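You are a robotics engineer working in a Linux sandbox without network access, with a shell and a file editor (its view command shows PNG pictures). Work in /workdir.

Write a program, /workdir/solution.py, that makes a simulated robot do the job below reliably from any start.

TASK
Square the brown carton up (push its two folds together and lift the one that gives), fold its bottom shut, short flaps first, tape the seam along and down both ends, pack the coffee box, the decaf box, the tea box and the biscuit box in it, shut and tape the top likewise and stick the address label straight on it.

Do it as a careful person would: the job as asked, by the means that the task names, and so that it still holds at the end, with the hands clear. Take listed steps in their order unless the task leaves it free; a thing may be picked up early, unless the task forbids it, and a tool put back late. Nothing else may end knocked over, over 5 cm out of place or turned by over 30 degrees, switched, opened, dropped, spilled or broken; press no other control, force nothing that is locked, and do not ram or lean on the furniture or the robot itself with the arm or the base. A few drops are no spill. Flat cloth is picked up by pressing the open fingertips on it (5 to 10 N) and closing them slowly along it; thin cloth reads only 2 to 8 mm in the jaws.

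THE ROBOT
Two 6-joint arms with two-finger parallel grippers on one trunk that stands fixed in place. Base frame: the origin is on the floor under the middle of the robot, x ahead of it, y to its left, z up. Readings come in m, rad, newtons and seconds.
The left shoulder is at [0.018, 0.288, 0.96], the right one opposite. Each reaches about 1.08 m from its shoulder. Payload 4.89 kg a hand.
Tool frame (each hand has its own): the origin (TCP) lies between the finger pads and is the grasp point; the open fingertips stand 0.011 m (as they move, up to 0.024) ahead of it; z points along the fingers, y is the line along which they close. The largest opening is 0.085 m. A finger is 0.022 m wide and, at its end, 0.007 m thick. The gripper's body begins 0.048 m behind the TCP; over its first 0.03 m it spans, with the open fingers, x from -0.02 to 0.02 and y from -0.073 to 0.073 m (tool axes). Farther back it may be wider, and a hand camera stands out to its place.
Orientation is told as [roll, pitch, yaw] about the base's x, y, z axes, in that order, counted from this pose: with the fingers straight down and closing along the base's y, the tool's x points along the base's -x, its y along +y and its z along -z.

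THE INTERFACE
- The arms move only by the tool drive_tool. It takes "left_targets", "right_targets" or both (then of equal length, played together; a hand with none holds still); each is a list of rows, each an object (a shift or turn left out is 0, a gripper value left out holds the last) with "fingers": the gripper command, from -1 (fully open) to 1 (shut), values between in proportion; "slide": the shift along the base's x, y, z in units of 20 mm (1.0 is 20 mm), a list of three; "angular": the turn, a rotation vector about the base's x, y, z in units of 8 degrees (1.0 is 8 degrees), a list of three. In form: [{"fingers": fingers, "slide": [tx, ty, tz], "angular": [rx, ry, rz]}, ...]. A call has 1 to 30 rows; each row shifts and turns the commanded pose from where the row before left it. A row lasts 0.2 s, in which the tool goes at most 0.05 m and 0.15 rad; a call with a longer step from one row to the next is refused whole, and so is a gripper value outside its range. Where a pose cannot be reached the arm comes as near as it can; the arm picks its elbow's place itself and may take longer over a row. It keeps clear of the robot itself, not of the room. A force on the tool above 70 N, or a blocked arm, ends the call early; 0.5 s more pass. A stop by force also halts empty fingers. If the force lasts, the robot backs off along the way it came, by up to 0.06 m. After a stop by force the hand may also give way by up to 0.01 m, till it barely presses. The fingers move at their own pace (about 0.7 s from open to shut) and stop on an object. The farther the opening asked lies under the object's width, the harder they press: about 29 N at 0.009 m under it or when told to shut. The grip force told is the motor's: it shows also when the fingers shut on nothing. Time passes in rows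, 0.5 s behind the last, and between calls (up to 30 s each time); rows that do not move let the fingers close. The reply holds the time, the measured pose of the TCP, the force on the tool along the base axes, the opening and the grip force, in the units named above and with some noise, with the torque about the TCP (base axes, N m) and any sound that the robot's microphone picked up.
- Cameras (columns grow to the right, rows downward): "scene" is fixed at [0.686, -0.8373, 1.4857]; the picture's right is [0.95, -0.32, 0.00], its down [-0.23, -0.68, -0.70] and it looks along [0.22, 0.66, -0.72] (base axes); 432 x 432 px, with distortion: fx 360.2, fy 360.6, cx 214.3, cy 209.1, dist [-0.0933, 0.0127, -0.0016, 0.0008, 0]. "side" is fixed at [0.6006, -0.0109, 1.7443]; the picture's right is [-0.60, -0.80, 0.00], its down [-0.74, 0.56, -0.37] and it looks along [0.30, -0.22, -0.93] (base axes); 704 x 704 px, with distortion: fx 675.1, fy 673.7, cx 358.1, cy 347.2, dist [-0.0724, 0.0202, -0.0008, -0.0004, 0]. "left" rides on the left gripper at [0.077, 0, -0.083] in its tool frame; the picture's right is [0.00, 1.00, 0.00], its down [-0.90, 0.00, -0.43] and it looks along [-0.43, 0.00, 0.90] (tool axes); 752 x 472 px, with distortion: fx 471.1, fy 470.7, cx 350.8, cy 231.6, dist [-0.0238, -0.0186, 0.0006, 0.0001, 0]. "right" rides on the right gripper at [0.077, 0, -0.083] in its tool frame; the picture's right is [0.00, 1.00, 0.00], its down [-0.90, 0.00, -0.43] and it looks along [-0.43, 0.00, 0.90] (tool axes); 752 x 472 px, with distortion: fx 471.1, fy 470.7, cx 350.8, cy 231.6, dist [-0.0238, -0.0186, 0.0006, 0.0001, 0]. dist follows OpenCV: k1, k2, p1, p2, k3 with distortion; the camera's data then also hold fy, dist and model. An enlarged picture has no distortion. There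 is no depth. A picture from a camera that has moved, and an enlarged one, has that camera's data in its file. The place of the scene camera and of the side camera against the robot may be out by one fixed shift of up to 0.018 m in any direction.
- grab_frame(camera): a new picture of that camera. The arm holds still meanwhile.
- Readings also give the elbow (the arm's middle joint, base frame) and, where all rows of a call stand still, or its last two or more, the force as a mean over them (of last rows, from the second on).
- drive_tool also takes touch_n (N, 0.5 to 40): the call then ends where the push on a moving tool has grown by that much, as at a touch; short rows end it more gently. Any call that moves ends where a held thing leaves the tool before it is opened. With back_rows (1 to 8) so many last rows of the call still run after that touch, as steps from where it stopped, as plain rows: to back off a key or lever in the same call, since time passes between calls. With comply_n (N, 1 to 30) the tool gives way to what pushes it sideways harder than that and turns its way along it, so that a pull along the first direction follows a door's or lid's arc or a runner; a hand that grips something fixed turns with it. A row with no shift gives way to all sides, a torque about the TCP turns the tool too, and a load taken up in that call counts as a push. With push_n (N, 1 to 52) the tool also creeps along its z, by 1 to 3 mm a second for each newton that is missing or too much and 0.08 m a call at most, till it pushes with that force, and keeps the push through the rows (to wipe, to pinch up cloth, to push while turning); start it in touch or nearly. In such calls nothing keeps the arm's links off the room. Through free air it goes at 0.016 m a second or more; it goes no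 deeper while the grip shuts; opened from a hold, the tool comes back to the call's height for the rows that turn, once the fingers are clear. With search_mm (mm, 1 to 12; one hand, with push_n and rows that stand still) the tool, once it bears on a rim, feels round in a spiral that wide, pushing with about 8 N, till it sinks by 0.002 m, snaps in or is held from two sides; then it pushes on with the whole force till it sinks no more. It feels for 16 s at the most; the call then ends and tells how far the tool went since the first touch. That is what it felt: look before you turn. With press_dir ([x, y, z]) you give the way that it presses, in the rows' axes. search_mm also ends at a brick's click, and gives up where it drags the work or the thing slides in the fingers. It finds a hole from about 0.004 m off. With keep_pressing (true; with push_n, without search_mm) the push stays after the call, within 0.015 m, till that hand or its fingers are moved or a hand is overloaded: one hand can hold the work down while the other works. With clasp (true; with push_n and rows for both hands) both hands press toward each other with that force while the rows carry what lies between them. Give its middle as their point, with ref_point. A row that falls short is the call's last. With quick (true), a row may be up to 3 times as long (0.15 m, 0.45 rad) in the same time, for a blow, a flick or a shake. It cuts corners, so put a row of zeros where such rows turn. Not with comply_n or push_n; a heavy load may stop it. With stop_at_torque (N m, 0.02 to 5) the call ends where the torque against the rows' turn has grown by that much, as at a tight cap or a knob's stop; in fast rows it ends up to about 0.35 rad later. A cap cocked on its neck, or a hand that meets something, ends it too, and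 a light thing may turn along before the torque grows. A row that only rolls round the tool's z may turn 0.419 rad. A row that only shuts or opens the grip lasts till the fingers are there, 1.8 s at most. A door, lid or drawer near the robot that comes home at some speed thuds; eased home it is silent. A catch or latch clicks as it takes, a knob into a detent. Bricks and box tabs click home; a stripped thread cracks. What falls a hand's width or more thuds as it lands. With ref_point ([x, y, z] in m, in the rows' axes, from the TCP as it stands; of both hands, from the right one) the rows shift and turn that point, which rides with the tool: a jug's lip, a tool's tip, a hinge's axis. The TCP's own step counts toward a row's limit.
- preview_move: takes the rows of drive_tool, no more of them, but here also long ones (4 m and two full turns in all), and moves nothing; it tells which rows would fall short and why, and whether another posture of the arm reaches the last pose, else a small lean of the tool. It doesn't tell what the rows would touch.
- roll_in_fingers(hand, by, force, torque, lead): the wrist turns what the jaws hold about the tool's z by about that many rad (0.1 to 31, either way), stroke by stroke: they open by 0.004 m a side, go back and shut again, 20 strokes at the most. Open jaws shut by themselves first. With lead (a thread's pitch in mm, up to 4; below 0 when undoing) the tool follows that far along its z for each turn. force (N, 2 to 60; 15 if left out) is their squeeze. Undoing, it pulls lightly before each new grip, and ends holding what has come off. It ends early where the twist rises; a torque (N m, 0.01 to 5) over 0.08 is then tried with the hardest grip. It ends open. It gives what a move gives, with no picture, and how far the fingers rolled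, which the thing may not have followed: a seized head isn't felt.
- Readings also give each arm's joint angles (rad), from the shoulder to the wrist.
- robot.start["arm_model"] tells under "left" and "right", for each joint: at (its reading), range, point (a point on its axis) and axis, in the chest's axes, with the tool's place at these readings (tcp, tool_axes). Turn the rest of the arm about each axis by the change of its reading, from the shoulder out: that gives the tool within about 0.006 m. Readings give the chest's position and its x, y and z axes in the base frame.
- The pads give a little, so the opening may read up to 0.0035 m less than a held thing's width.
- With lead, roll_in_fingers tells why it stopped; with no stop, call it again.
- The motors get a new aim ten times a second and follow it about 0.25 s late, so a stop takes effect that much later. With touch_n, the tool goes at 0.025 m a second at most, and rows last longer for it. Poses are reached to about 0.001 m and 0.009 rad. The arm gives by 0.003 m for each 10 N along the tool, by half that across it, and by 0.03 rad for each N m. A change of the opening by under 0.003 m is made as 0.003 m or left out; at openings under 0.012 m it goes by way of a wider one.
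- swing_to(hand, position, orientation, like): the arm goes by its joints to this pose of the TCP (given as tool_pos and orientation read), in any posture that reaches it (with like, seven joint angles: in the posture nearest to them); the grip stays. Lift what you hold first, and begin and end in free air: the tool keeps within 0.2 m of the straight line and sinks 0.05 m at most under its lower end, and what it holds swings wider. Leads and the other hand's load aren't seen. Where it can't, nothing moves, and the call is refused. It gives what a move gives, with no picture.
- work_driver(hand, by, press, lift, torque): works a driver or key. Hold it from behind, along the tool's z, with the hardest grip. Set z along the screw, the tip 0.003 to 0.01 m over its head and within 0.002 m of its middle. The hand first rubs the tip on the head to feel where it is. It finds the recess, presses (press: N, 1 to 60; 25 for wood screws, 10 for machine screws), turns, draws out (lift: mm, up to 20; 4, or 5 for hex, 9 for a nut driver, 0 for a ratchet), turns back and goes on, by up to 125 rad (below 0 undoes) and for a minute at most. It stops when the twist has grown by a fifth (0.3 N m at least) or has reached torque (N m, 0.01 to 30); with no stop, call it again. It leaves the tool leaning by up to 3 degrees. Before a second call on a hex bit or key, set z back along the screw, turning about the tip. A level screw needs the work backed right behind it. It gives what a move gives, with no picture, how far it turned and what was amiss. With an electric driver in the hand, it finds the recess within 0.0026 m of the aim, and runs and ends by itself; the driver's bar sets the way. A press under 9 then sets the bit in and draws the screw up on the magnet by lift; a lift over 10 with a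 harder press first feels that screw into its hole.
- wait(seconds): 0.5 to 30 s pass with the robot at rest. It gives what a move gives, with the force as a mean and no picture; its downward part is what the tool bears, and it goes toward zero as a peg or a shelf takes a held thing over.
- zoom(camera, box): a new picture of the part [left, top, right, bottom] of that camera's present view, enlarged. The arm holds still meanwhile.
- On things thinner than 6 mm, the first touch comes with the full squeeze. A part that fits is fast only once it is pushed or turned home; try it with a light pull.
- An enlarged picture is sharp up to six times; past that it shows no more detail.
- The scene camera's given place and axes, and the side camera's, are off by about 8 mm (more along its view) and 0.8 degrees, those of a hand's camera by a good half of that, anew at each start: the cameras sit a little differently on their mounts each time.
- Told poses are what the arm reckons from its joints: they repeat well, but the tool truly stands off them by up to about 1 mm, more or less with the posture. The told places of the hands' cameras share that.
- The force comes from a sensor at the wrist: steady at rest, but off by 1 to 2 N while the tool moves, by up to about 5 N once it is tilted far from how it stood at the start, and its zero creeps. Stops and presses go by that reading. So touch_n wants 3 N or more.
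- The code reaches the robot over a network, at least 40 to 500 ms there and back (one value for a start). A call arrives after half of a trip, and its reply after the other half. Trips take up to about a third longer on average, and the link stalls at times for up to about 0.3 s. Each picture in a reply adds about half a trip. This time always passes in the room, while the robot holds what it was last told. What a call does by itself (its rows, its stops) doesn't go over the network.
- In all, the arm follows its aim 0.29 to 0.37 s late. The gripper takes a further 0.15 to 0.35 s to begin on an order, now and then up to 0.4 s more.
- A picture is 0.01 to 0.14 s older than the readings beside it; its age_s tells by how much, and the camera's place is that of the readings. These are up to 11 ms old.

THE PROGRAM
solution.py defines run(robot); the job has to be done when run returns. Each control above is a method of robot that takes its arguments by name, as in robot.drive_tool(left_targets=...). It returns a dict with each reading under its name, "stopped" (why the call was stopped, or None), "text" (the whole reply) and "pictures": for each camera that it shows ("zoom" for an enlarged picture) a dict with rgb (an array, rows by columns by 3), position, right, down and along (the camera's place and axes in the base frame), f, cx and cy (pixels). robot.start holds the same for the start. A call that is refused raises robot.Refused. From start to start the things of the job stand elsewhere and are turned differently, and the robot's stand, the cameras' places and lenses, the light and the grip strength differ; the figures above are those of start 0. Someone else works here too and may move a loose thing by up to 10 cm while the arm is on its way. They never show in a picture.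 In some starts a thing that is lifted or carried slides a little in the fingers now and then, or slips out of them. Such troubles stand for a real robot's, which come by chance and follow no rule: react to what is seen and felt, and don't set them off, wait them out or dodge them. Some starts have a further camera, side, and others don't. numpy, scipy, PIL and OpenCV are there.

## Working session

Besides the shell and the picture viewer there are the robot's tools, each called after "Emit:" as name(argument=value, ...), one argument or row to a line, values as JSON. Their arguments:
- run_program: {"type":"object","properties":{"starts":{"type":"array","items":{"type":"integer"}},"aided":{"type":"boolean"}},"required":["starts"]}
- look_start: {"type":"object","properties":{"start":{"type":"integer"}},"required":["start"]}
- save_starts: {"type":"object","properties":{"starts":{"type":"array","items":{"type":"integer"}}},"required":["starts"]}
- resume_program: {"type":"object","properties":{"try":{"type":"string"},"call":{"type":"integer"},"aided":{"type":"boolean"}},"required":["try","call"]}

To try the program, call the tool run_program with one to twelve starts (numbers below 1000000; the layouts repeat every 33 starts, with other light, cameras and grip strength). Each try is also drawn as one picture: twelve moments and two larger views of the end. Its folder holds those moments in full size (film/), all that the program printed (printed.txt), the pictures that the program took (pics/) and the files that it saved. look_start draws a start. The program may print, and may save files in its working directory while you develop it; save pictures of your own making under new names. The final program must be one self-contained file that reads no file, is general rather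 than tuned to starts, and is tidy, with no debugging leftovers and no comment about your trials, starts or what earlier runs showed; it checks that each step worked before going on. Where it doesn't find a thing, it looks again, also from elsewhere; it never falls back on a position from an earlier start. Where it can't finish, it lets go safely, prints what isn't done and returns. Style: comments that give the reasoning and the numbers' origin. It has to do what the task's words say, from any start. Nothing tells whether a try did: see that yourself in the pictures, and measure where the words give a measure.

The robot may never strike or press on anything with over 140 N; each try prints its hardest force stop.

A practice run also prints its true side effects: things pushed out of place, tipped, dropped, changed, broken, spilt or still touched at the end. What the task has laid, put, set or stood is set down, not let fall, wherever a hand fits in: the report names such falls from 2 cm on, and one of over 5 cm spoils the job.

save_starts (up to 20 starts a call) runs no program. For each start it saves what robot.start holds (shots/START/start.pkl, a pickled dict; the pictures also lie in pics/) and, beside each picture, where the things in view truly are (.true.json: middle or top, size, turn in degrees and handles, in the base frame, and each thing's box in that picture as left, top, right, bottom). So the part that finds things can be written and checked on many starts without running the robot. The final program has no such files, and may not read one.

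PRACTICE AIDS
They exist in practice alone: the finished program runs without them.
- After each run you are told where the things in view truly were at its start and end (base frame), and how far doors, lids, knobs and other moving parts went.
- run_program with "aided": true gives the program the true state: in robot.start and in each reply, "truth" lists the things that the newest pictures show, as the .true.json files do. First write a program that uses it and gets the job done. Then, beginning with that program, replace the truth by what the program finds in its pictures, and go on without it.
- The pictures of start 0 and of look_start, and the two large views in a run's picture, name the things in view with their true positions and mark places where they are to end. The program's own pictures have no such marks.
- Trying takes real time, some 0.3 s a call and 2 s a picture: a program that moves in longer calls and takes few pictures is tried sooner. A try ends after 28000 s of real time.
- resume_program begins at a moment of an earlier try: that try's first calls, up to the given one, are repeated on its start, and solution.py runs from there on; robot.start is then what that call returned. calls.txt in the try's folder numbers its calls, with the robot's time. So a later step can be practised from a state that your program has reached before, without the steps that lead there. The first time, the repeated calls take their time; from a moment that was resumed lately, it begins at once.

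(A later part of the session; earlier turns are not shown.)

```bash
cd /workdir && cat src/c_eyes.py
```

```text
# ---------------------------------------------------------------- seeing

BENCH_GUESS = 0.74  # an ordinary bench's height, until it has been felt
SEEN = 0.55  # a thing counts as seen from this agreement on; wrong fits stay below it, right ones reach 0.7 to 0.95
CAMERA = vec(0.077, 0, -0.083)  # on the hand, in the tool's axes
CAMERA_AXES = np.c_[(0, 1, 0), (-0.9021, 0, -0.4315), (-0.4315, 0, 0.9021)]  # right, down, along

# Hue (middle, half range) and the chroma from which it counts, both against the bench's grey.
COLOURS = {"coffee": (-30, 19, 0.2), "decaf": (85, 32, 0.14), "tea": (36, 14, 0.3), "biscuit": (200, 35, 0.16),
           "carton": (10, 11, 0.38), "gun": (-32, 19, 0.55), "gun and tape": (-15, 35, 1.15)}


def camera_pose(eye, target, spin=0.0):
    """The pose of an open hand whose camera stands at eye and looks at target."""
    along = unit(target - eye)
    right = rot(Z, spin) @ Y
    right = unit(right - along * (right @ along))
    axes = Rotation.from_matrix(np.c_[right, np.cross(along, right), along] @ CAMERA_AXES.T).as_matrix()
    return Pose(eye - axes @ CAMERA, axes, OPEN)


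def ramp(value, low, high):
    return np.clip((value - low) / (high - low), 0, 1)


def corners(xs, ys, zs):
    return np.array(list(itertools.product(xs, ys, zs)), float)


class Shape(namedtuple("Shape", "kind shear short near far", defaults=[90.0, 0.0, 0.0, 0.0])):
    """How the carton lies and is folded.

    kind: "flat", "tube" (lying open), "inverted" (standing on its top flaps), "lying" (with the
    bottom shut and facing away) or "upright". shear is the angle between its walls; short, near
    and far tell how far the upper flaps of a standing carton are folded in.
    """

    @property
    def middle(self):
        """The height of the middle of the walls."""
        return {"flat": 0.0055, "inverted": HALF_TUBE, "upright": HALF_SHUT}.get(self.kind, HALF_WIDE * sin(self.shear) + CARD)

    def parts(self):
        """The corners of its convex parts, in its own axes."""
        if self.kind == "flat":
            return [corners((-HALF_TUBE, HALF_TUBE), (-HALF_FLAT, HALF_FLAT), (0.001, 0.01))]
        wide, long, skew = HALF_WIDE * sin(self.shear) + CARD, HALF_LONG + CARD, HALF_WIDE * cos(self.shear)
        if self.kind in ("tube", "lying"):
            back = HALF_TUBE if self.kind == "tube" else HALF_SHUT
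            return [np.vstack([corners((-HALF_TUBE, back), (-long - s * skew, long - s * skew), [wide + s * wide]) for s in (-1, 1)])]
        ends = {s: (-long - s * skew, long - s * skew) for s in (-1, 1)}
        parts = [np.vstack([corners([s * wide], ends[s], (0, self.middle + LONG_HINGE)) for s in ends])]
        for s, angle in ((-1, self.near), (1, self.far)):
            parts.append(np.vstack([corners([s * (HALF_WIDE * sin(self.shear) + CARD * cos(angle) - r * sin(angle))],
                                            np.add(ends[s], (CARD, -CARD)),
                                            [self.middle + LONG_HINGE + CARD * sin(angle) + r * cos(angle)]) for r in (0, FLAP)]))
        for end in (0, 1):
            inward = 1 - 2 * end
            parts.append(np.array([(s * (wide - 2 * CARD), ends[s][end] + inward * r * sin(self.short),
                                    self.middle + SHORT_HINGE + r * cos(self.short)) for s in ends for r in (0, FLAP)]))
        return parts

    def blocks(self, place):
        """Its bounding block or, when it stands open, those of its four sides."""
        points = np.vstack(self.parts())
        low, high = points.min(0) * (1, 1, 0), points.max(0)
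        if self.kind != "upright" or self.near or self.far:
            return [Block(place, low, high)]
        return [Block(place, low + inward * (high - low - CARD), high) for inward in (X, Y)] + [
            Block(place, low, high - inward * (high - low - CARD)) for inward in (X, Y)]

    def foldings(self):
        """What it may look like: a long flap stands open, has sprung halfway back or is taped down."""
        if self.kind not in ("inverted", "upright"):
            return [self]
        return [self._replace(short=88 if near else 0, near=near, far=far) for near in (0, 48) for far in (0, 48)] + [
            Shape(self.kind, 90, 90, 90, 90)]


def box_parts(size, base=0.0):
    length, width, height = size
    return [corners((-length / 2, length / 2), (-width / 2, width / 2), (base, base + height))]


def wheel(middle, radius, zs):
    return np.array([middle + (radius * cos(a), radius * sin(a), z) for a in range(0, 360, 20) for z in zs])


HANDLE = corners((-0.065, 0.063), (-HANDLE_WIDTH / 2, HANDLE_WIDTH / 2), (0.015, 0.043))
# The convex parts of each thing that show its colour; of the gun, the red handle and hub.
PARTS = {"gun": [HANDLE, wheel(GUN_HUB, 0.036, [0.027])], "carton": Shape("flat").parts(),
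         "label": box_parts((LABEL_LONG, LABEL_WIDE, 0), LABEL_HEIGHT), **{name: box_parts(BOXES[name]) for name in BOXES}}


def climb(score, start, steps, halvings=5):
    """The best values near start, found by trying a step each way, with ever smaller steps."""
    best, steps = np.array(start, float), np.array(steps, float)
    top = score(best)
    for _ in range(halvings + 1):
        for _ in range(25):
            before = best
            for step in np.diag(steps):
                for trial in (best + step, best - step):
                    value = score(trial)
                    if value > top:
                        best, top = trial, value
                        break
            if best is before:
                break
        steps /= 2
    return best, top


class Picture:
    """An undistorted picture of a hand camera, with its colours measured against the bench."""

    def __init__(self, hand, data, mount, pose, balls):
        """pose is that of the camera's hand, and balls stand for the other arm."""
        self.hand = hand
        self.lens = np.array([[data["f"], 0, data["cx"]], [0, data.get("fy", data["f"]), data["cy"]], [0, 0, 1]])
        self.rgb = cv2.undistort(data["rgb"], self.lens, np.asarray(data.get("dist", np.zeros(5)), float))
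        self.told = np.asarray(data["position"], float), np.c_[data["right"], data["down"], data["along"]]
        self.remount(mount)
        inner, tip = pose.w / 2 - 0.003, tip_length(pose.w) + 0.003
        fingers = [corners((-x, x), (s * inner, s * outer), zs) @ pose.R.T + pose.p for s in (1, -1)
                   for x, outer, zs in ((0.014, inner + 0.015, (tip - 0.04, tip)), (0.022, 0.076, (-0.05, tip - 0.03)))]
        clear = 1 - self.outline(fingers)
        for *centre, radius in balls:
            x, y, depth = (centre - self.position) @ self.axes
            if depth > radius + 0.012:
                size = data["f"] * (radius + 0.007) * math.hypot(x, y, depth) / depth ** 2
                cv2.circle(clear, tuple(map(int, self.project(centre))), int(size), 0, -1)
        self.clear = clear > 0
        red, green, blue = np.log(cv2.GaussianBlur(self.rgb.astype(np.float32), (0, 0), 0.9) + 8).transpose(2, 0, 1)
        shades = np.stack([red - blue, 2 * green - red - blue, (red + green + blue) / 3])
        grey = self.clear & (np.abs(shades[0] + 0.1) < 0.25) & (np.abs(shades[1]) < 0.2) & (shades[2] > 4.2)
        bench = np.median(shades[:, grey], axis=1) if grey.any() else vec(0, 0, 5)
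        warm, green, self.light = shades - bench[:, None, None].astype(np.float32)
        self.hue, self.chroma = np.degrees(np.arctan2(green, warm)), np.hypot(warm, green)

    def remount(self, mount):
        """Correct the told place of the camera by a shift and a turn in its own axes."""
        position, axes = self.told
        self.position, self.axes = position + axes @ mount[:3], axes @ Rotation.from_rotvec(mount[3:]).as_matrix()

    def project(self, points):
        seen = (np.asarray(points) - self.position) @ self.axes @ self.lens.T
        return seen[..., :2] / np.maximum(seen[..., 2:], 0.02)

    def rays(self, pixels):
        rays = np.c_[pixels, np.ones(len(pixels))] @ np.linalg.inv(self.lens).T @ self.axes.T
        return rays / np.linalg.norm(rays, axis=1, keepdims=True)

    def sample(self, image, grid):
        """The image's values at a grid of points; 0 where the picture does not show them."""
        return cv2.remap(image, self.project(grid).astype(np.float32), None, cv2.INTER_LINEAR)

    def outline(self, parts):
        mask = np.zeros(self.rgb.shape[:2], np.uint8)
        for part in parts:
            cv2.fillConvexPoly(mask, cv2.convexHull(np.round(self.project(part) * 16).astype(np.int32)), 1, shift=4)
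        return mask

    def white(self):
        top = max(0.25, np.percentile(self.light[self.clear], 99.7))
        return ramp(self.light, 0.4 * top, 0.7 * top) * ramp(self.chroma, 0.5, 0.35)

    def beyond(self, point):
        """The pixels that look past a line along y, such as the bench's edge."""
        a, b, c = np.cross(point - self.position, Y) @ self.axes @ np.linalg.inv(self.lens)
        rows, columns = np.indices(self.clear.shape)
        return a * columns + b * rows + c > 0

    def evidence(self, name, white=0.8, edge=None):
        """For each pixel, from -1 to 1, how much it looks like the thing; 0 where it is hidden."""
        if name == "bench":
            like = ramp(self.chroma, 0.35, 0.22) * ramp(self.light, -0.75, -0.5)
        elif name == "label":
            like = cv2.morphologyEx(self.white(), cv2.MORPH_CLOSE, np.ones((5, 5)))
        else:
            hue, spread, chroma = COLOURS[name]
            if name == "carton":  # card looks yellower where its red is overexposed, and in deep shade
                spread = spread + 20 * np.maximum(ramp(self.rgb[..., 0], 235, 250), ramp(self.light, -0.9, -1.5)) * (self.hue > hue)
            like = ramp(self.chroma, 0.6 * chroma, 1.4 * chroma) * ramp(np.abs(wrap(self.hue - hue)), spread + 3, spread - 3)
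            if name in BOXES:  # each has a white band, and its top can glare
                like = np.maximum(like, white * self.white())
            elif name == "carton":  # the floor is as dark a brown as its inside, but only shows before the bench's edge
                like *= np.maximum(ramp(self.light, -1.3, -0.9), 0 if edge is None else self.beyond(edge))
        return ((2 * like - 1) * self.clear).astype(np.float32)


def level_grid(xs, ys, z):
    return np.stack([*np.meshgrid(xs, ys, indexing="ij"), np.full((len(xs), len(ys)), z)], axis=-1)


class Eyes:
    """Finds things by fitting their outlines to the colours in pictures of the hand cameras."""

    CELL = 0.004
    XS, YS = np.arange(0.3, 1.25, CELL), np.arange(-1.0, 0.75, CELL)  # all that the arms can reach

    def __init__(self, robot):
        self.robot, self.height = robot, BENCH_GUESS
        self.mounts = {hand: np.zeros(6) for hand in HANDS}

    def picture(self, hand, pose, balls):
        return Picture(hand, self.robot.grab_frame(camera=hand)["pictures"][hand], self.mounts[hand], pose, balls)

    def calibrate(self, pictures):
        """Find how the cameras really sit: rays to the same bit of print have to meet."""
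        cell = 0.0008
        grid = level_grid(np.arange(0.5, 1.2, cell), np.arange(-0.5, 0.5, cell), self.height + 0.04)
        sift, features = cv2.SIFT_create(contrastThreshold=0.02), []
        for picture in pictures:  # seen from straight above, the print looks alike in all of them
            seen = cv2.erode(picture.sample(picture.clear.astype(np.uint8), grid), np.ones((15, 15)))
            keys, looks = sift.detectAndCompute(picture.sample(cv2.cvtColor(picture.rgb, cv2.COLOR_RGB2GRAY), grid), seen)
            points = grid[0, 0] + np.array([(key.pt[1], key.pt[0], 0) for key in keys]).reshape(-1, 3) * cell
            features.append((picture, points, looks))
        pairs = []
        for (first, points, looks), (second, other_points, other_looks) in itertools.combinations(features, 2):
            if len(points) > 1 and len(other_points) > 1:
                matches = [(best.queryIdx, best.trainIdx) for best, rival in cv2.BFMatcher().knnMatch(looks, other_looks, 2)
                           if best.distance < 0.8 * rival.distance
                           and np.linalg.norm(points[best.queryIdx] - other_points[best.trainIdx]) < 0.08]
                if matches:
                    own, others = np.array(matches).T
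                    pairs.append((first, first.project(points[own]), second, second.project(other_points[others])))

        def misses(mounts):
            """By how many half millimetres the rays miss, and how far the mounts are off in usual errors."""
            self.mounts = dict(zip(HANDS, mounts.reshape(2, 6) * np.repeat((0.004, 0.007), 3)))
            for picture in pictures:
                picture.remount(self.mounts[picture.hand])
            gaps = []
            for first, pixels, second, other_pixels in pairs:
                across = np.cross(first.rays(pixels), second.rays(other_pixels))
                gaps.append(across @ (second.position - first.position) / (np.linalg.norm(across, axis=1) + 1e-6) / 0.0005)
            return np.concatenate([*gaps, mounts])

        mounts = np.zeros(12)
        for tolerance in (10, 3, 1):
            mounts = least_squares(misses, mounts, loss="cauchy", f_scale=tolerance).x
        return int(np.sum(np.abs(misses(mounts)[:-12]) < 2))

    def top_view(self, pictures, images, height):
        """The mean of some images over a level plane; 0 where none of them shows it."""
        grid = level_grid(self.XS, self.YS, self.height + height)
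        views = sum(picture.sample(picture.clear.astype(np.float32), grid) for picture in pictures)
        return sum(picture.sample(image, grid) for picture, image in zip(pictures, images)) / np.maximum(views, 1)

    def bench(self, pictures):
        """The bench as a block that stands on its near edge, or None."""
        view = self.top_view(pictures, [picture.evidence("bench") for picture in pictures], 0) > 0.3
        rows = view.mean(axis=1)
        edge = int(np.argmax(rows > 0.35 * rows.max()))
        columns = np.flatnonzero(view[edge + 2:edge + 60].mean(axis=0) > 0.4)
        if len(columns) < 100:
            return None
        return Block(Place((self.XS[edge], 0, self.height), 0), (0, self.YS[columns[0]], -0.04), (0.8, self.YS[columns[-1]], 0))

    def agreement(self, pictures, images, parts):
        """How well an outline is filled with its colour and how little spills over it, from -1 to 1."""
        inside, around = [], []
        for picture, image in zip(pictures, images):
            mask = picture.outline(parts)
            inside.append(image[(mask > 0) & picture.clear])
            around.append(image[(cv2.dilate(mask, np.ones((17, 17))) > cv2.dilate(mask, np.ones((5, 5)))) & picture.clear])
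        inside, around = np.concatenate(inside), np.concatenate(around)
        return float(inside.mean() - around.mean()) / 2 if min(len(inside), len(around)) > 300 else -1.0

    def fit(self, pictures, images, model, start, steps):
        """The values for which a model's outlines gather the most evidence, and their agreement."""
        def gathered(values):
            parts = model(values)
            masks = (picture.outline(parts) for picture in pictures)
            return sum(cv2.mean(image, mask)[0] * cv2.countNonZero(mask) for image, mask in zip(images, masks))

        values, total = climb(gathered, start, steps)
        return values, total, self.agreement(pictures, images, model(values))

    def place(self, values):
        return Place((values[0], values[1], self.height), values[2])

    def find(self, name, pictures, area, parts=None):
        """Where a thing lies, with its middle over a block, and how well the pictures agree with that."""
        parts = parts or PARTS[name]
        view = self.top_view(pictures, [picture.evidence(name, 0.6) for picture in pictures], parts[0][:, 2].max())
        reach = int(np.linalg.norm(np.vstack(parts)[:, :2], axis=1).max() / self.CELL) + 5
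        cells = area.place.local(level_grid(self.XS, self.YS, 0))[..., :2]
        allowed = np.all((cells > area.low[:2]) & (cells < area.high[:2]), axis=-1)
        yaws, matches = range(0, 360, 5) if name == "gun" else range(-90, 90, 5), []
        for yaw in yaws:
            foot = np.zeros((2 * reach + 1, 2 * reach + 1), np.uint8)
            for part in parts:
                cells = (part @ rot(Z, yaw).T)[:, 1::-1] / self.CELL + reach
                cv2.fillConvexPoly(foot, cv2.convexHull(np.round(cells).astype(np.int32)), 1)
            ring = cv2.dilate(foot, np.ones((7, 7))) - foot
            matches.append(cv2.filter2D(view, -1, foot / foot.sum() - 0.7 * ring / ring.sum(), borderType=cv2.BORDER_CONSTANT))
        match, best_yaw = allowed * np.max(matches, axis=0), np.argmax(matches, axis=0)
        images, fits = [picture.evidence(name) for picture in pictures], []
        for _ in range(3):  # from above, the gun's hub can pass for the red box: try the runners-up too
            row, column = np.unravel_index(match.argmax(), match.shape)
            values, _, agreement = self.fit(pictures, images, lambda values: [self.place(values).points(part) for part in parts],
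                                            (self.XS[row], self.YS[column], yaws[best_yaw[row, column]]), (0.006, 0.006, 4))
            fits.append((self.place(values), agreement))
            cv2.circle(match, (int(column), int(row)), 12, 0, -1)
            if agreement > 0.8 or match.max() < 0.4:
                break
        return max(fits, key=lambda fit: fit[1])

    def carton(self, pictures, edge, guess, shapes):
        """The place and shape that fit best, starting from a guess and some shapes, or None."""
        images, fits = [picture.evidence("carton", edge=edge) for picture in pictures], []
        for shape in shapes:
            shear = [shape.shear] if shape.kind in ("tube", "inverted") and shape.near < 90 else []

            def sheared(values):
                return shape._replace(shear=float(np.clip(values[3], 10, 135))) if shear else shape

            values, _, agreement = self.fit(
                pictures, images, lambda values: [self.place(values).points(part) for part in sheared(values).parts()],
                (*guess.origin[:2], guess.yaw, *shear), (0.012, 0.012, 4, 12)[:3 + len(shear)])
            fits.append((agreement, self.place(values), sheared(values)))
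        agreement, place, shape = max(fits, key=lambda fit: fit[0])
        self.last = agreement
        return (place, shape) if agreement > SEEN else None

    def gun_grasp(self, picture, pose):
        """How a hand at a pose holds the gun, as its pose in the gun's axes, or None."""
        def grasp(values):
            return Pose(GUN_GRIP + (values[0], 0, values[1]), rot(Y, -values[2]) @ DOWN, 0.0)

        def fitted(name, parts, start, steps):
            return self.fit([picture], [picture.evidence(name)], lambda values: [
                (part - grasp(values).p) @ grasp(values).R @ pose.R.T + pose.p for part in parts], start, steps)

        # The roll and the handle together give the droop, and the handle's end the slide along it.
        values, _, agreement = max((fitted("gun and tape", [HANDLE, wheel(GUN_HUB, 0.056, (-0.024, 0.024))], (0, 0, droop), (0, 0.004, 4))
                                    for droop in (0, 12, 24)), key=lambda fit: fit[1])
        values = fitted("gun", [HANDLE], values, (0.004, 0, 0))[0]
        self.last = values * (1000, 1000, 1), agreement
        return grasp(values) if agreement > SEEN else None

    def taped(self, pictures, place, top):
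        """Whether tape lies along the seam and down both ends, given a picture of each end.

        Tape is redder than card by a tenth, or less blue where the red is overexposed. So the
        middle 24 mm of the strip's 48 are compared with the card on both sides of it.
        """
        across = np.r_[span(-0.012, 0.012, 0.002), span(-0.06, -0.04, 0.002), span(0.04, 0.06, 0.002)]
        middle = np.abs(across) < 0.02
        for picture in pictures:
            side = SIDE[picture.hand]
            stations = ([(side * y, top) for y in span(0, HALF_LONG - 0.012, 0.01)]
                        + [(side * (HALF_LONG + CARD), top - drop) for drop in (0.018, 0.026, 0.034)])
            grid = place.points([[(x, y, z) for x in across] for y, z in stations])
            red, green, blue = np.log(picture.sample(picture.rgb, grid) + 8.0).transpose(2, 0, 1)
            contrast = np.max([shade[:, middle].mean(axis=1) - shade[:, ~middle].mean(axis=1)
                               for shade in (red - green, (red - blue) / 3)], axis=0)
            self.last = contrast
            if contrast.min() < 0.035:
                return False
        return True

    def label(self, picture, guess, parts):
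        """Where the label is, near a guess and given its parts in the guess's axes, or None."""
        values, _, agreement = self.fit([picture], [picture.evidence("label")],
                                        lambda values: [guess.shifted(*values).points(part) for part in parts],
                                        (0, 0, 0), (0.006, 0.006, 4))
        self.last = agreement
        return guess.shifted(*values) if agreement > 0.5 else None
```

```bash
cd /workdir && cat dev/hook.py && cat dev/build.py && cat dev/sum && grep -n -i "leant" -r runs/047_start33/ runs/048_start59/ --include=*.txt | cut -c1-400
```

```text
# ================================================================ DEVELOPMENT HOOK
import pickle, base64, traceback, time as _time
np.set_printoptions(precision=3, suppress=True, linewidth=200)
def log(*a):
    with open('log.txt', 'a') as f: f.write(' '.join(map(str, a)) + '\n')
def _mm(v): return '[' + ' '.join(f'{x*1000:.0f}' for x in v) + ']'
def _pl(p): return 'None' if p is None else f'({p.origin[0]:.3f} {p.origin[1]:.3f} {p.yaw:.1f})'
Place.__repr__ = _pl
import sys as _sys, types as _types
_m = _sys.modules['sol'] = _types.ModuleType('sol')
for _c in [v for v in list(globals().values()) if isinstance(v, type) and v.__module__ == __name__]:
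    _c.__module__ = 'sol'; setattr(_m, _c.__name__, _c)
class Spy:
    def __init__(s, r, n0):
        s.r, s.n, s.start, s.Refused, s.job, s.truths = r, n0, r.start, r.Refused, None, {}
        s.truth = {t['name']: t for t in r.start.get('truth', [])}
    def __getattr__(s, name):
        def call(**kw):
            out = getattr(s.r, name)(**kw); s.n += 1
            st = [f for f in traceback.extract_stack()[:-1] if f.name not in ('run', '_send', 'follow', 'go', 'shift', 'call', '<module>', 'snap', 'picture', 'dev_steps', '<listcomp>', 'f', 'work', 'attempt', '<lambda>') and f.filename.endswith('solution.py')]
            where = '>'.join(f.name[:10] for f in st[-2:]) + (f':{st[-1].lineno}' if st else '')
            if out.get('pictures'):
                s.truth = {t['name']: t for t in out.get('truth', [])}
                s.truths[s.n] = dict(truth=s.truth, where=where, job=state(s.job), cam=kw.get('camera'))
                pickle.dump(s.truths, open('truths.pkl', 'wb'))
                log(f'[{s.n}] PIC {kw.get("camera")} {where}')
            elif name == 'drive_tool':
                o = f'[{s.n}] t{out["t"]:.0f} {where}'
                for h in HANDS:
                    if f'{h}_targets' in kw or h in s.job.arms.pressing:
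                        p = np.array(out[f'{h}_tool_pos']); aim = s.job.arms.aim[h].p + 0.02 * sum((np.array(r['slide']) for r in kw.get(f'{h}_targets', [])), np.zeros(3))
                        o += f' {h[0].upper()}{_mm(p)}e{_mm(p - aim)}F[' + ' '.join(f'{x:.0f}' for x in out[f'{h}_wrist_force']) + f']w{out[h + "_gripper_width"]*1000:.1f}'
                        if s.job.arms.load[h] is not None: o += 'T[' + ' '.join(f'{x*100:.0f}' for x in out[f'{h}_ft_torque']) + ']'
                extra = [l[:160 if 'reach' in l else 60].replace('the force on the tool changed by as much as was asked', 'TOUCH') for l in out['text'].split('\n') if not l.startswith(('t:', 'left_', 'right_', 'chest', 'stops so far', 'truth', 'left joints', 'right joints'))]
                extra = ['TOUCH' if 'force on the tool changed' in l else l for l in extra]
                log(o + (' >> ' + '; '.join(extra) if extra else ''))
            return out
        return call
def state(job):
    return pickle.dumps(dict(job={k: v for k, v in vars(job).items() if k not in ('arms', 'eyes') and not callable(v)}, arms={k: v for k, v in vars(job.arms).items() if k not in ('robot', 'reply') and not callable(v)},
                             eyes={k: v for k, v in vars(job.eyes).items() if k not in ('robot',)}))
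def angles(T):
    return ' '.join(''.join(w[0] if w != 'back' else 'k' for w in n.split()[2:]) + f"={t['now']:.0f}" for n, t in sorted(T.items()) if 'now' in t)
def true_place(name, T):
    if name == 'carton':
        c = T.get('brown carton')
        return c and Place((*c['centre'][:2], 0.74), c['yaw'] + 90).shifted(y=-0.075)
    if name == 'gun':
        c = T.get('red tape gun')
        return c and Place((*c['centre'][:2], 0.74), c['yaw']).shifted(-0.0855, -0.017)
    c = T.get('address label' if name == 'label' else name + ' box')
    return c and Place((*c['centre'][:2], 0.74), c['yaw'] + (90 if name == 'label' else 0))
def true_carton(T, guess):
    c = T.get('brown carton')
    if not c: return None
    a = [t['now'] if 'back' not in n else 180 - t['now'] for n, t in T.items() if n.endswith('wall') and 'now' in t]
    a = a[0] if a else 90
    yaw = guess.yaw + wrap(c['yaw'] + 90 - guess.yaw, 180)
    P = Place((*c['centre'][:2], 0.74), yaw); z = c['centre'][2] - 0.74
    if z < 0.01 or z > 0.14: return P.shifted(y=-0.075 * cos(a))
    return P.shifted((1 if z > 0.09 else -1) * (0.075 * sin(a) + 0.0017), -0.075 * cos(a))
def _err(p, t, period=180): return 'None' if p is None else '?' if t is None else 'err %.0f,%.0f,%.1f' % (*(p.origin - t.origin)[:2] * 1000, wrap(p.yaw - t.yaw, period))
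_Eyes = Eyes
class LogEyes(_Eyes):
    def picture(s, *a):
        p = _Eyes.picture(s, *a); p.truth = dict(s.robot.truth); return p
    def _T(s, pics): return {k: v for p in pics for k, v in p.truth.items()}
    def calibrate(s, p):
        n = _Eyes.calibrate(s, p); log('   calibrate', n, {h: (_mm(m[:3]), np.degrees(m[3:]).round(2)) for h, m in s.mounts.items()}); return n
    def bench(s, p):
        b = _Eyes.bench(s, p); log('   bench', b and (b.place, b.low, b.high)); return b
    def find(s, name, pics, area, parts=None):
        p, ag = _Eyes.find(s, name, pics, area, parts); log('   find', name, p, _err(p, true_place(name, s._T(pics))), round(ag, 2), '' if parts is None else _mm(parts[0].max(0) * (2, 2, 1))); return p, ag
    def carton(s, pics, edge, guess, shapes):
        T = s._T(pics); r = _Eyes.carton(s, pics, edge, guess, shapes); t = true_carton(T, guess)
        log('   carton', guess, '->', r and f'{r[0]} {r[1][0]} {np.round(r[1][1:])} {_err(r[0], t)}', np.round(s.last, 2), angles(T)); return r
    def gun_grasp(s, pic, pose):
        r = _Eyes.gun_grasp(s, pic, pose); log('   gun_grasp', r is not None, s.last); return r
    def taped(s, pics, place, top):
        r = _Eyes.taped(s, pics, place, top); log('   taped', r, np.round(s.last, 2)); return r
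    def label(s, pic, guess, parts):
        r = _Eyes.label(s, pic, guess, parts); t = pic.truth.get('address label')
        log('   label', r and (_mm(guess.local(r.origin)), round(r.yaw - guess.yaw, 1)), round(s.last, 2), 'true', t and (_mm(guess.local(t['centre'])), round(wrap(t['yaw'] - guess.yaw, 180), 1))); return r
_print = print
def print(*a):
    _print(*a); tb = _sys.exc_info()[2]
    log('!!!', *a, '>'.join(f'{f.name}:{f.lineno}' for f in traceback.extract_tb(tb)[2:]) if tb else '')
def dev_steps(job, spy, first, last):
    import os
    def wrapped(k, name, step):
        def f():
            if not os.path.exists(f'state_{k}.pkl'):
                log(f'=== step {k} {name} at call {spy.n} cpu {_time.process_time():.0f} real {_time.time() - spy.t0:.0f}'); open(f'state_{k}.pkl', 'wb').write(state(job))
            step()
            if k == last: log(f'=== step {k + 1} END at call {spy.n}'); open(f'state_{k + 1}.pkl', 'wb').write(state(job))
        return name, f
    spy.t0 = _time.time(); steps = [wrapped(k, *st) for k, st in enumerate(job.steps())][first:last + 1]
    job.__class__.steps = lambda s: steps
    job.work(); log(f'=== finished at call {spy.n} real {_time.time() - spy.t0:.0f}')
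def run(robot):
    global Eyes
    Eyes = LogEyes
    spy = Spy(robot, DEV['call']); spy.job = job = Job(spy)
    if DEV['state']:
        st = pickle.loads(base64.b64decode(DEV['state']))
        vars(job).update(st['job']); vars(job.arms).update(st['arms']); vars(job.eyes).update(st['eyes'])
    try:
        if 'experiment' in globals(): experiment(job, spy)
        else: dev_steps(job, spy, DEV['first'], DEV['last'])
    except Exception:
        log(traceback.format_exc()[-900:])
"""build.py final | dev [--eyes] [--from RUN STEP] [--last K] [--exp file]"""
import sys,glob,re,base64,pickle,py_compile
a=sys.argv[1:]
src=''.join(open(f).read() for f in sorted(glob.glob('/workdir/src/[a-z]_*.py')))
if a[0]=='dev':
    D=dict(truth='--eyes' not in a,call=0,state='',first=0,last=int(a[a.index('--last')+1]) if '--last' in a else 99)
    if '--from' in a:
        r,k=a[a.index('--from')+1:][:2]; d=glob.glob(f'/workdir/runs/{r}*')[0]
        D['call']=int(re.search(rf'=== step {k} .* at call (\d+)',open(d+'/log.txt').read()).group(1)); D['first']=int(k)
        D['state']=base64.b64encode(open(f'{d}/state_{k}.pkl','rb').read()).decode()
        print('resume',d,'call',D['call'])
    if '--pic' in a:
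        r,k=a[a.index('--pic')+1:][:2]; d=glob.glob(f'/workdir/runs/{r}*')[0]; T=pickle.load(open(d+'/truths.pkl','rb'))
        D['call']=int(k); D['state']=base64.b64encode(T[int(k)]['job']).decode(); D['first']=int(a[a.index('--first')+1]) if '--first' in a else 0
        print('resume',d,'call',k)
    L=pickle.load(open('/workdir/dev/lay2.pkl','rb')); L={i:dict(edge=float(l['edge']),left=float(l['left']),right=float(l['right']),flat=[float(x) for x in l['flat']]) for i,l in L.items()}
    src+=open('/workdir/dev/hook.py').read()+f'\nDEV={D!r}\nLAYOUTS={L!r}\n'
    if '--exp' in a: src+=open(a[a.index('--exp')+1]).read()
open('/workdir/solution.py','w').write(src); py_compile.compile('/workdir/solution.py',doraise=True)
#!/bin/bash
# short account of the last N runs
for d in $(ls -d /workdir/runs/*/ | tail -${1:-1}); do echo "## $(basename $d)"; grep -E "^!!!|finished|taped|  label |Error|Traceback|thud|force limit|stopped in row.*(blocked|force on the tool is|above)" $d/log.txt | sed -E 's/ [LR]\[[^>]*>>/ >>/' | cut -c1-${W:-170} | head -${H:-25}; done
runs/047_start33/log.txt:424:[375] t1020 carry_out>stick_labe:1732 L[678 -211 915]e[1 0 4]F[-3 0 -4]w0.3 >> the left forearm leant on something, up to 17 N
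runs/047_start33/log.txt:425:[376] t1025 look>travel:923 L[678 -211 915]e[1 0 4]F[-3 0 -5]w0.3 R[711 -318 1035]e[-1 1 1]F[0 0 1]w85.1 >> the left forearm leant on something, up to 20 N
runs/047_start33/log.txt:428:[378] t1028 carry_out>stick_labe:1739 L[673 -202 876]e[1 -0 1]F[-1 -0 -3]w0.3 >> the left forearm leant on something, up to 22 N
runs/048_start59/log.txt:142:[121] t344 seal>take_gun:1561 R[655 -760 796]e[1 4 -188]F[-0 -2 -5]w22.0T[11 25 -14] >> the right forearm leant on something, up to 55 N; stopped in row 14 (right hand): the arm was blocked (forearm
runs/048_start59/log.txt:144:[122] t347 recover>let_go:1802 R[654 -760 918]e[-1 1 -28]F[-1 -3 -5]w22.0T[14 26 -15] >> the right forearm leant on something, up to 27 N; stopped in row 12 (right hand): the arm was blocked; the com
runs/048_start59/log.txt:146:[123] t350 recover>let_go:1802 R[653 -759 1070]e[0 -1 0]F[-1 -2 -6]w22.0T[19 23 -12] >> the right forearm leant on something, up to 22 N
runs/048_start59/log.txt:148:[125] t358 let_go>put_gun_ba:1569 R[656 -746 884]e[12 -29 101]F[-1 -3 -5]w22.0T[27 22 0] >> the right forearm leant on something, up to 85 N; hardest press of base, trunk or arm so far: 75 N; stopped in row 9 (right hand): the arm was blocked; the comm
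runs/048_start59/log.txt:152:[128] t368 let_go>put_gun_ba:1569 R[656 -760 890]e[12 -43 108]F[-1 -3 -5]w22.0T[28 21 -2] >> the right forearm leant on something, up to 57 N; hardest press of base, trunk or arm so far: 75 N; stopped in row 8 (right hand): the arm was blocked; the comm
```

```bash
cd /workdir && sed -n 405,440p runs/047_start33/log.txt | cut -c1-220; echo; sed -n 132,160p runs/048_start59/log.txt | cut -c1-300; ls runs/048_start59 runs/048_start59/film; tail -30 runs/048_start59/printed.txt | cut -c1-300
```

```text
[358] t960 clasp>drive:1387 L[678 22 807]e[-0 -0 0]F[-1 -0 -2]w0.0 R[776 -273 807]e[-0 1 -0]F[0 2 3]w0.0
[359] t963 clasp>drive:1387 L[685 3 825]e[-1 3 -2]F[-5 11 -4]w0.0 R[769 -254 827]e[1 -4 -0]F[4 -10 0]w0.0
[360] t969 clasp>drive:1387 L[685 -137 825]e[-1 3 -2]F[-5 10 -4]w0.0 R[769 -394 827]e[1 -4 0]F[3 -9 0]w0.0
[361] t973 clasp>drive:1387 L[668 -89 826]e[-0 -0 -0]F[-1 -1 -2]w0.0 R[785 -442 827]e[-0 -0 0]F[1 1 2]w0.0
[362] t978 look>travel:923 L[636 -121 1121]e[-1 0 1]F[-0 0 -1]w85.1
[363] PIC left see_carton>look:947
[364] t982 look>travel:923 R[636 -405 1120]e[-0 1 -0]F[-0 0 2]w85.1
[365] PIC right see_carton>look:947
   carton (0.734 -0.263 18.2) -> (0.734 -0.265 18.0) upright [90 90 90 90] err 1,-2,0.0 0.93 kbf=90 ktf=90 kw=91 fbf=90 ftf=90 lbf=90 ltf=90 lw=89 rtf=90 rw=89
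[366] t987 travel>rest:928 L[480 420 1150]e[-0 -1 -0]F[-0 -0 0]w85.1
[367] t991 look>travel:923 R[908 -131 981]e[-0 0 0]F[1 0 2]w85.1
[368] PIC right take_label>look:947
   find label (1.010 -0.134 -5.5) err 2,0,-0.5 0.78 
[369] t997 travel>rest:928 R[479 -420 1150]e[-1 0 0]F[-0 -0 1]w85.1
[370] t1002 take_label>travel:923 L[891 -122 860]e[-0 -0 -1]F[-1 -2 -2]w30.0
[371] t1006 stick_labe>take_label:1701 L[931 -126 841]e[-0 0 0]F[-0 -2 -3]w30.0
[372] t1007 take_label>grip:332 L[930 -126 841]e[-1 0 0]F[-2 -1 -3]w0.3
[373] t1012 stick_labe>take_label:1703 L[912 -124 966]e[1 0 0]F[-0 -2 -3]w0.3
[374] t1016 stick_labe>travel:923 L[677 -211 981]e[0 -0 -0]F[-3 0 -5]w0.3
[375] t1020 carry_out>stick_labe:1732 L[678 -211 915]e[1 0 4]F[-3 0 -4]w0.3 >> the left forearm leant on something, up to 17 N
[376] t1025 look>travel:923 L[678 -211 915]e[1 0 4]F[-3 0 -5]w0.3 R[711 -318 1035]e[-1 1 1]F[0 0 1]w85.1 >> the left forearm leant on something, up to 20 N
[377] PIC right see_label>look:947
   label ('[2 -0 0]', 0.4) 0.65 true ('[1 -10 140]', 0.0)
[378] t1028 carry_out>stick_labe:1739 L[673 -202 876]e[1 -0 1]F[-1 -0 -3]w0.3 >> the left forearm leant on something, up to 22 N
[379] t1030 stick_labe>travel:923 L[673 -202 876]e[1 -0 1]F[-2 0 -3]w0.3 R[696 -280 912]e[-0 0 0]F[-1 -0 1]w30.0
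[380] t1032 stick_labe>bear:348 L[673 -202 876]e[1 -1 0]F[-1 -1 -4]w0.3 R[697 -279 872]e[-0 0 2]F[-0 1 5]w29.7
[381] t1034 stick_labe>bear:348 L[673 -202 876]e[1 -1 0]F[-1 -2 -4]w0.3 R[697 -279 872]e[0 1 4]F[-1 1 9]w30.0
[382] t1036 stick_labe>bear:348 L[673 -202 876]e[1 -1 0]F[-1 -2 -4]w0.3 R[697 -279 871]e[0 1 5]F[-1 1 12]w30.0
[383] t1042 stick_labe>dab:1729 L[673 -202 876]e[1 0 0]F[-2 0 -3]w0.3 R[718 -345 874]e[0 0 1]F[0 1 2]w30.0
[384] t1043 stick_labe>dab:1729 L[673 -202 876]e[1 0 0]F[-2 0 -3]w0.3 R[718 -345 880]e[0 0 0]F[0 1 2]w30.0
[385] t1047 carry_out>stick_labe:1745 L[673 -202 876]e[1 -0 0]F[-2 1 -6]w0.3 R[693 -268 872]e[0 0 5]F[-1 -1 10]w30.0
[386] t1048 carry_out>stick_labe:1748 L[673 -201 877]e[1 0 1]F[-2 0 -3]w12.9 R[693 -268 871]e[-0 0 4]F[-1 1 9]w30.0
[387] t1051 carry_out>stick_labe:1749 L[661 -162 877]e[1 0 1]F[-2 0 -3]w12.9 R[693 -268 871]e[-0 0 4]F[-1 1 9]w30.0
[388] t1054 carry_out>stick_labe:1750 L[634 -76 932]e[1 1 1]F[-2 0 -4]w12.9 R[693 -268 871]e[-0 0 4]F[-0 1 9]w30.0
[389] t1060 stick_labe>dab:1729 R[675 -214 874]e[-1 -0 0]F[1 -0 2]w29.7
[390] t1061 stick_labe>dab:1729 R[675 -214 881]e[-0 -0 1]F[0 -0 2]w30.0

[113] PIC left see_carton>look:956
[114] t328 look>travel:932 R[478 -344 1178]e[0 -1 -0]F[0 -1 -0]w85.2
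[115] PIC right see_carton>look:956
   carton (0.575 -0.201 20.2) -> (0.589 -0.193 22.5) inverted [90. 88. 48. 48.] err 2,-0,-0.5 0.9 kbf=44 ktf=1 kw=91 fbf=46 ftf=1 lbf=87 ltf=0 lw=89 rbf=87 rtf=-0 rw=89
[116] t332 look>travel:932 R[618 -715 981]e[-0 -1 -1]F[0 0 0]w85.2
[117] PIC right take_gun>look:956
   find gun (0.597 -0.733 16.0) err -2,-0,0.0 0.98 
[118] t335 take_gun>travel:932 R[642 -720 833]e[0 0 0]F[0 0 0]w50.0
[119] t339 seal>take_gun:1558 R[642 -720 773]e[0 0 1]F[-0 0 -0]w50.0
[120] t340 take>grip:333 R[642 -720 773]e[0 0 0]F[0 0 0]w22.0
[121] t344 seal>take_gun:1561 R[655 -760 796]e[1 4 -188]F[-0 -2 -5]w22.0T[11 25 -14] >> the right forearm leant on something, up to 55 N; stopped in row 14 (right hand): the arm was blocked (forearm
!!! Could not shut and tape the bottom: stopped in row 14 (right hand): the arm was blocked (forearm on something outside); the commanded pose is now the measured one. <lambda>:1789>seal:1677>take_gun:1561>follow:320
[122] t347 recover>let_go:1802 R[654 -760 918]e[-1 1 -28]F[-1 -3 -5]w22.0T[14 26 -15] >> the right forearm leant on something, up to 27 N; stopped in row 12 (right hand): the arm was blocked; the com
!!! Could not recover: stopped in row 12 (right hand): the arm was blocked; the commanded pose is now the measured one. let_go:1802>follow:320
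[123] t350 recover>let_go:1802 R[653 -759 1070]e[0 -1 0]F[-1 -2 -6]w22.0T[19 23 -12] >> the right forearm leant on something, up to 22 N
[124] t355 put_gun_ba>travel:932 R[657 -762 985]e[0 -1 0]F[-1 -2 -4]w22.0T[20 13 11]
[125] t358 let_go>put_gun_ba:1569 R[656 -746 884]e[12 -29 101]F[-1 -3 -5]w22.0T[27 22 0] >> the right forearm leant on something, up to 85 N; hardest press of base, trunk or arm so far: 75 N; stopped in row 9 (right hand): the arm was blocked; the comm
!!! Could not recover: stopped in row 9 (right hand): the arm was blocked; the commanded pose is now the measured one. let_go:1805>put_gun_back:1569>follow:320
[126] t362 recover>let_go:1802 R[656 -745 1034]e[-1 1 -0]F[-1 -2 -6]w22.0T[32 21 -3] >> hardest press of base, trunk or arm so far: 75 N
[127] t365 put_gun_ba>travel:932 R[657 -761 984]e[-0 0 -0]F[-1 -2 -4]w22.0T[26 11 20] >> hardest press of base, trunk or arm so far: 75 N
[128] t368 let_go>put_gun_ba:1569 R[656 -760 890]e[12 -43 108]F[-1 -3 -5]w22.0T[28 21 -2] >> the right forearm leant on something, up to 57 N; hardest press of base, trunk or arm so far: 75 N; stopped in row 8 (right hand): the arm was blocked; the comm
!!! Could not recover: stopped in row 8 (right hand): the arm was blocked; the commanded pose is now the measured one. let_go:1805>put_gun_back:1569>follow:320
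!!! Not done: shut and tape the bottom; lay it on its side; stand it upright; pack the boxes; shut and tape the top; stick the label on. 
=== finished at call 128 real 413
runs/048_start59:
calls.txt
film
film.png
log.txt
pics
printed.txt
solution.py
state_0.pkl
state_1.pkl
state_2.pkl
truths.pkl

runs/048_start59/film:
00_0s.png
01_27s.png
02_59s.png
03_76s.png
04_95s.png
05_112s.png
06_147s.png
07_178s.png
08_218s.png
09_259s.png
10_324s.png
11_368s.png
Could not shut and tape the bottom: stopped in row 14 (right hand): the arm was blocked (forearm on something outside); the commanded pose is now the measured one.
Could not recover: stopped in row 12 (right hand): the arm was blocked; the commanded pose is now the measured one.
Could not recover: stopped in row 9 (right hand): the arm was blocked; the commanded pose is now the measured one.
Could not recover: stopped in row 8 (right hand): the arm was blocked; the commanded pose is now the measured one.
Not done: shut and tape the bottom; lay it on its side; stand it upright; pack the boxes; shut and tape the top; stick the label on.
```

Emit:
look_start(
  start=59,
)

```text
t: 0.0
left_tool_pos: [0.5538, 0.0876, 1.071]
left_orientation: [0.0, -0.002, 0.0]
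left_wrist_force: [0.0, 0.0, 0.0]
left_ft_torque: [0.0, 0.0, 0.0]
left_gripper_width: 0.0852
left_grasp_force: 0.0
left_joint angles: [0.365, 0.22, 0.0, 1.51, 1.731, 1.571, 0.367]
left_elbow: [0.1439, 0.3797, 1.3748]
right_tool_pos: [0.495, -0.3716, 0.9902]
right_orientation: [-0.002, 0.0, 0.0]
right_wrist_force: [0.0, 0.0, 0.0]
right_ft_torque: [0.0, 0.0, 0.0]
right_gripper_width: 0.0852
right_grasp_force: 0.1
right_joint angles: [-0.199, -0.106, 0.0, 2.072, 1.965, 1.573, -0.199]
right_elbow: [0.017, -0.4039, 1.383]
chest position: [-0.0, -0.0, 0.96]
chest axes: [[1.0, 0.0, 0.0], [0.0, 1.0, 0.0], [0.0, 0.0, 1.0]]
pictures: runs/049_start59/pics/000_scene.png, runs/049_start59/pics/000_right.png, runs/049_start59/pics/000_left.png, runs/049_start59/pics/000_side.png
```

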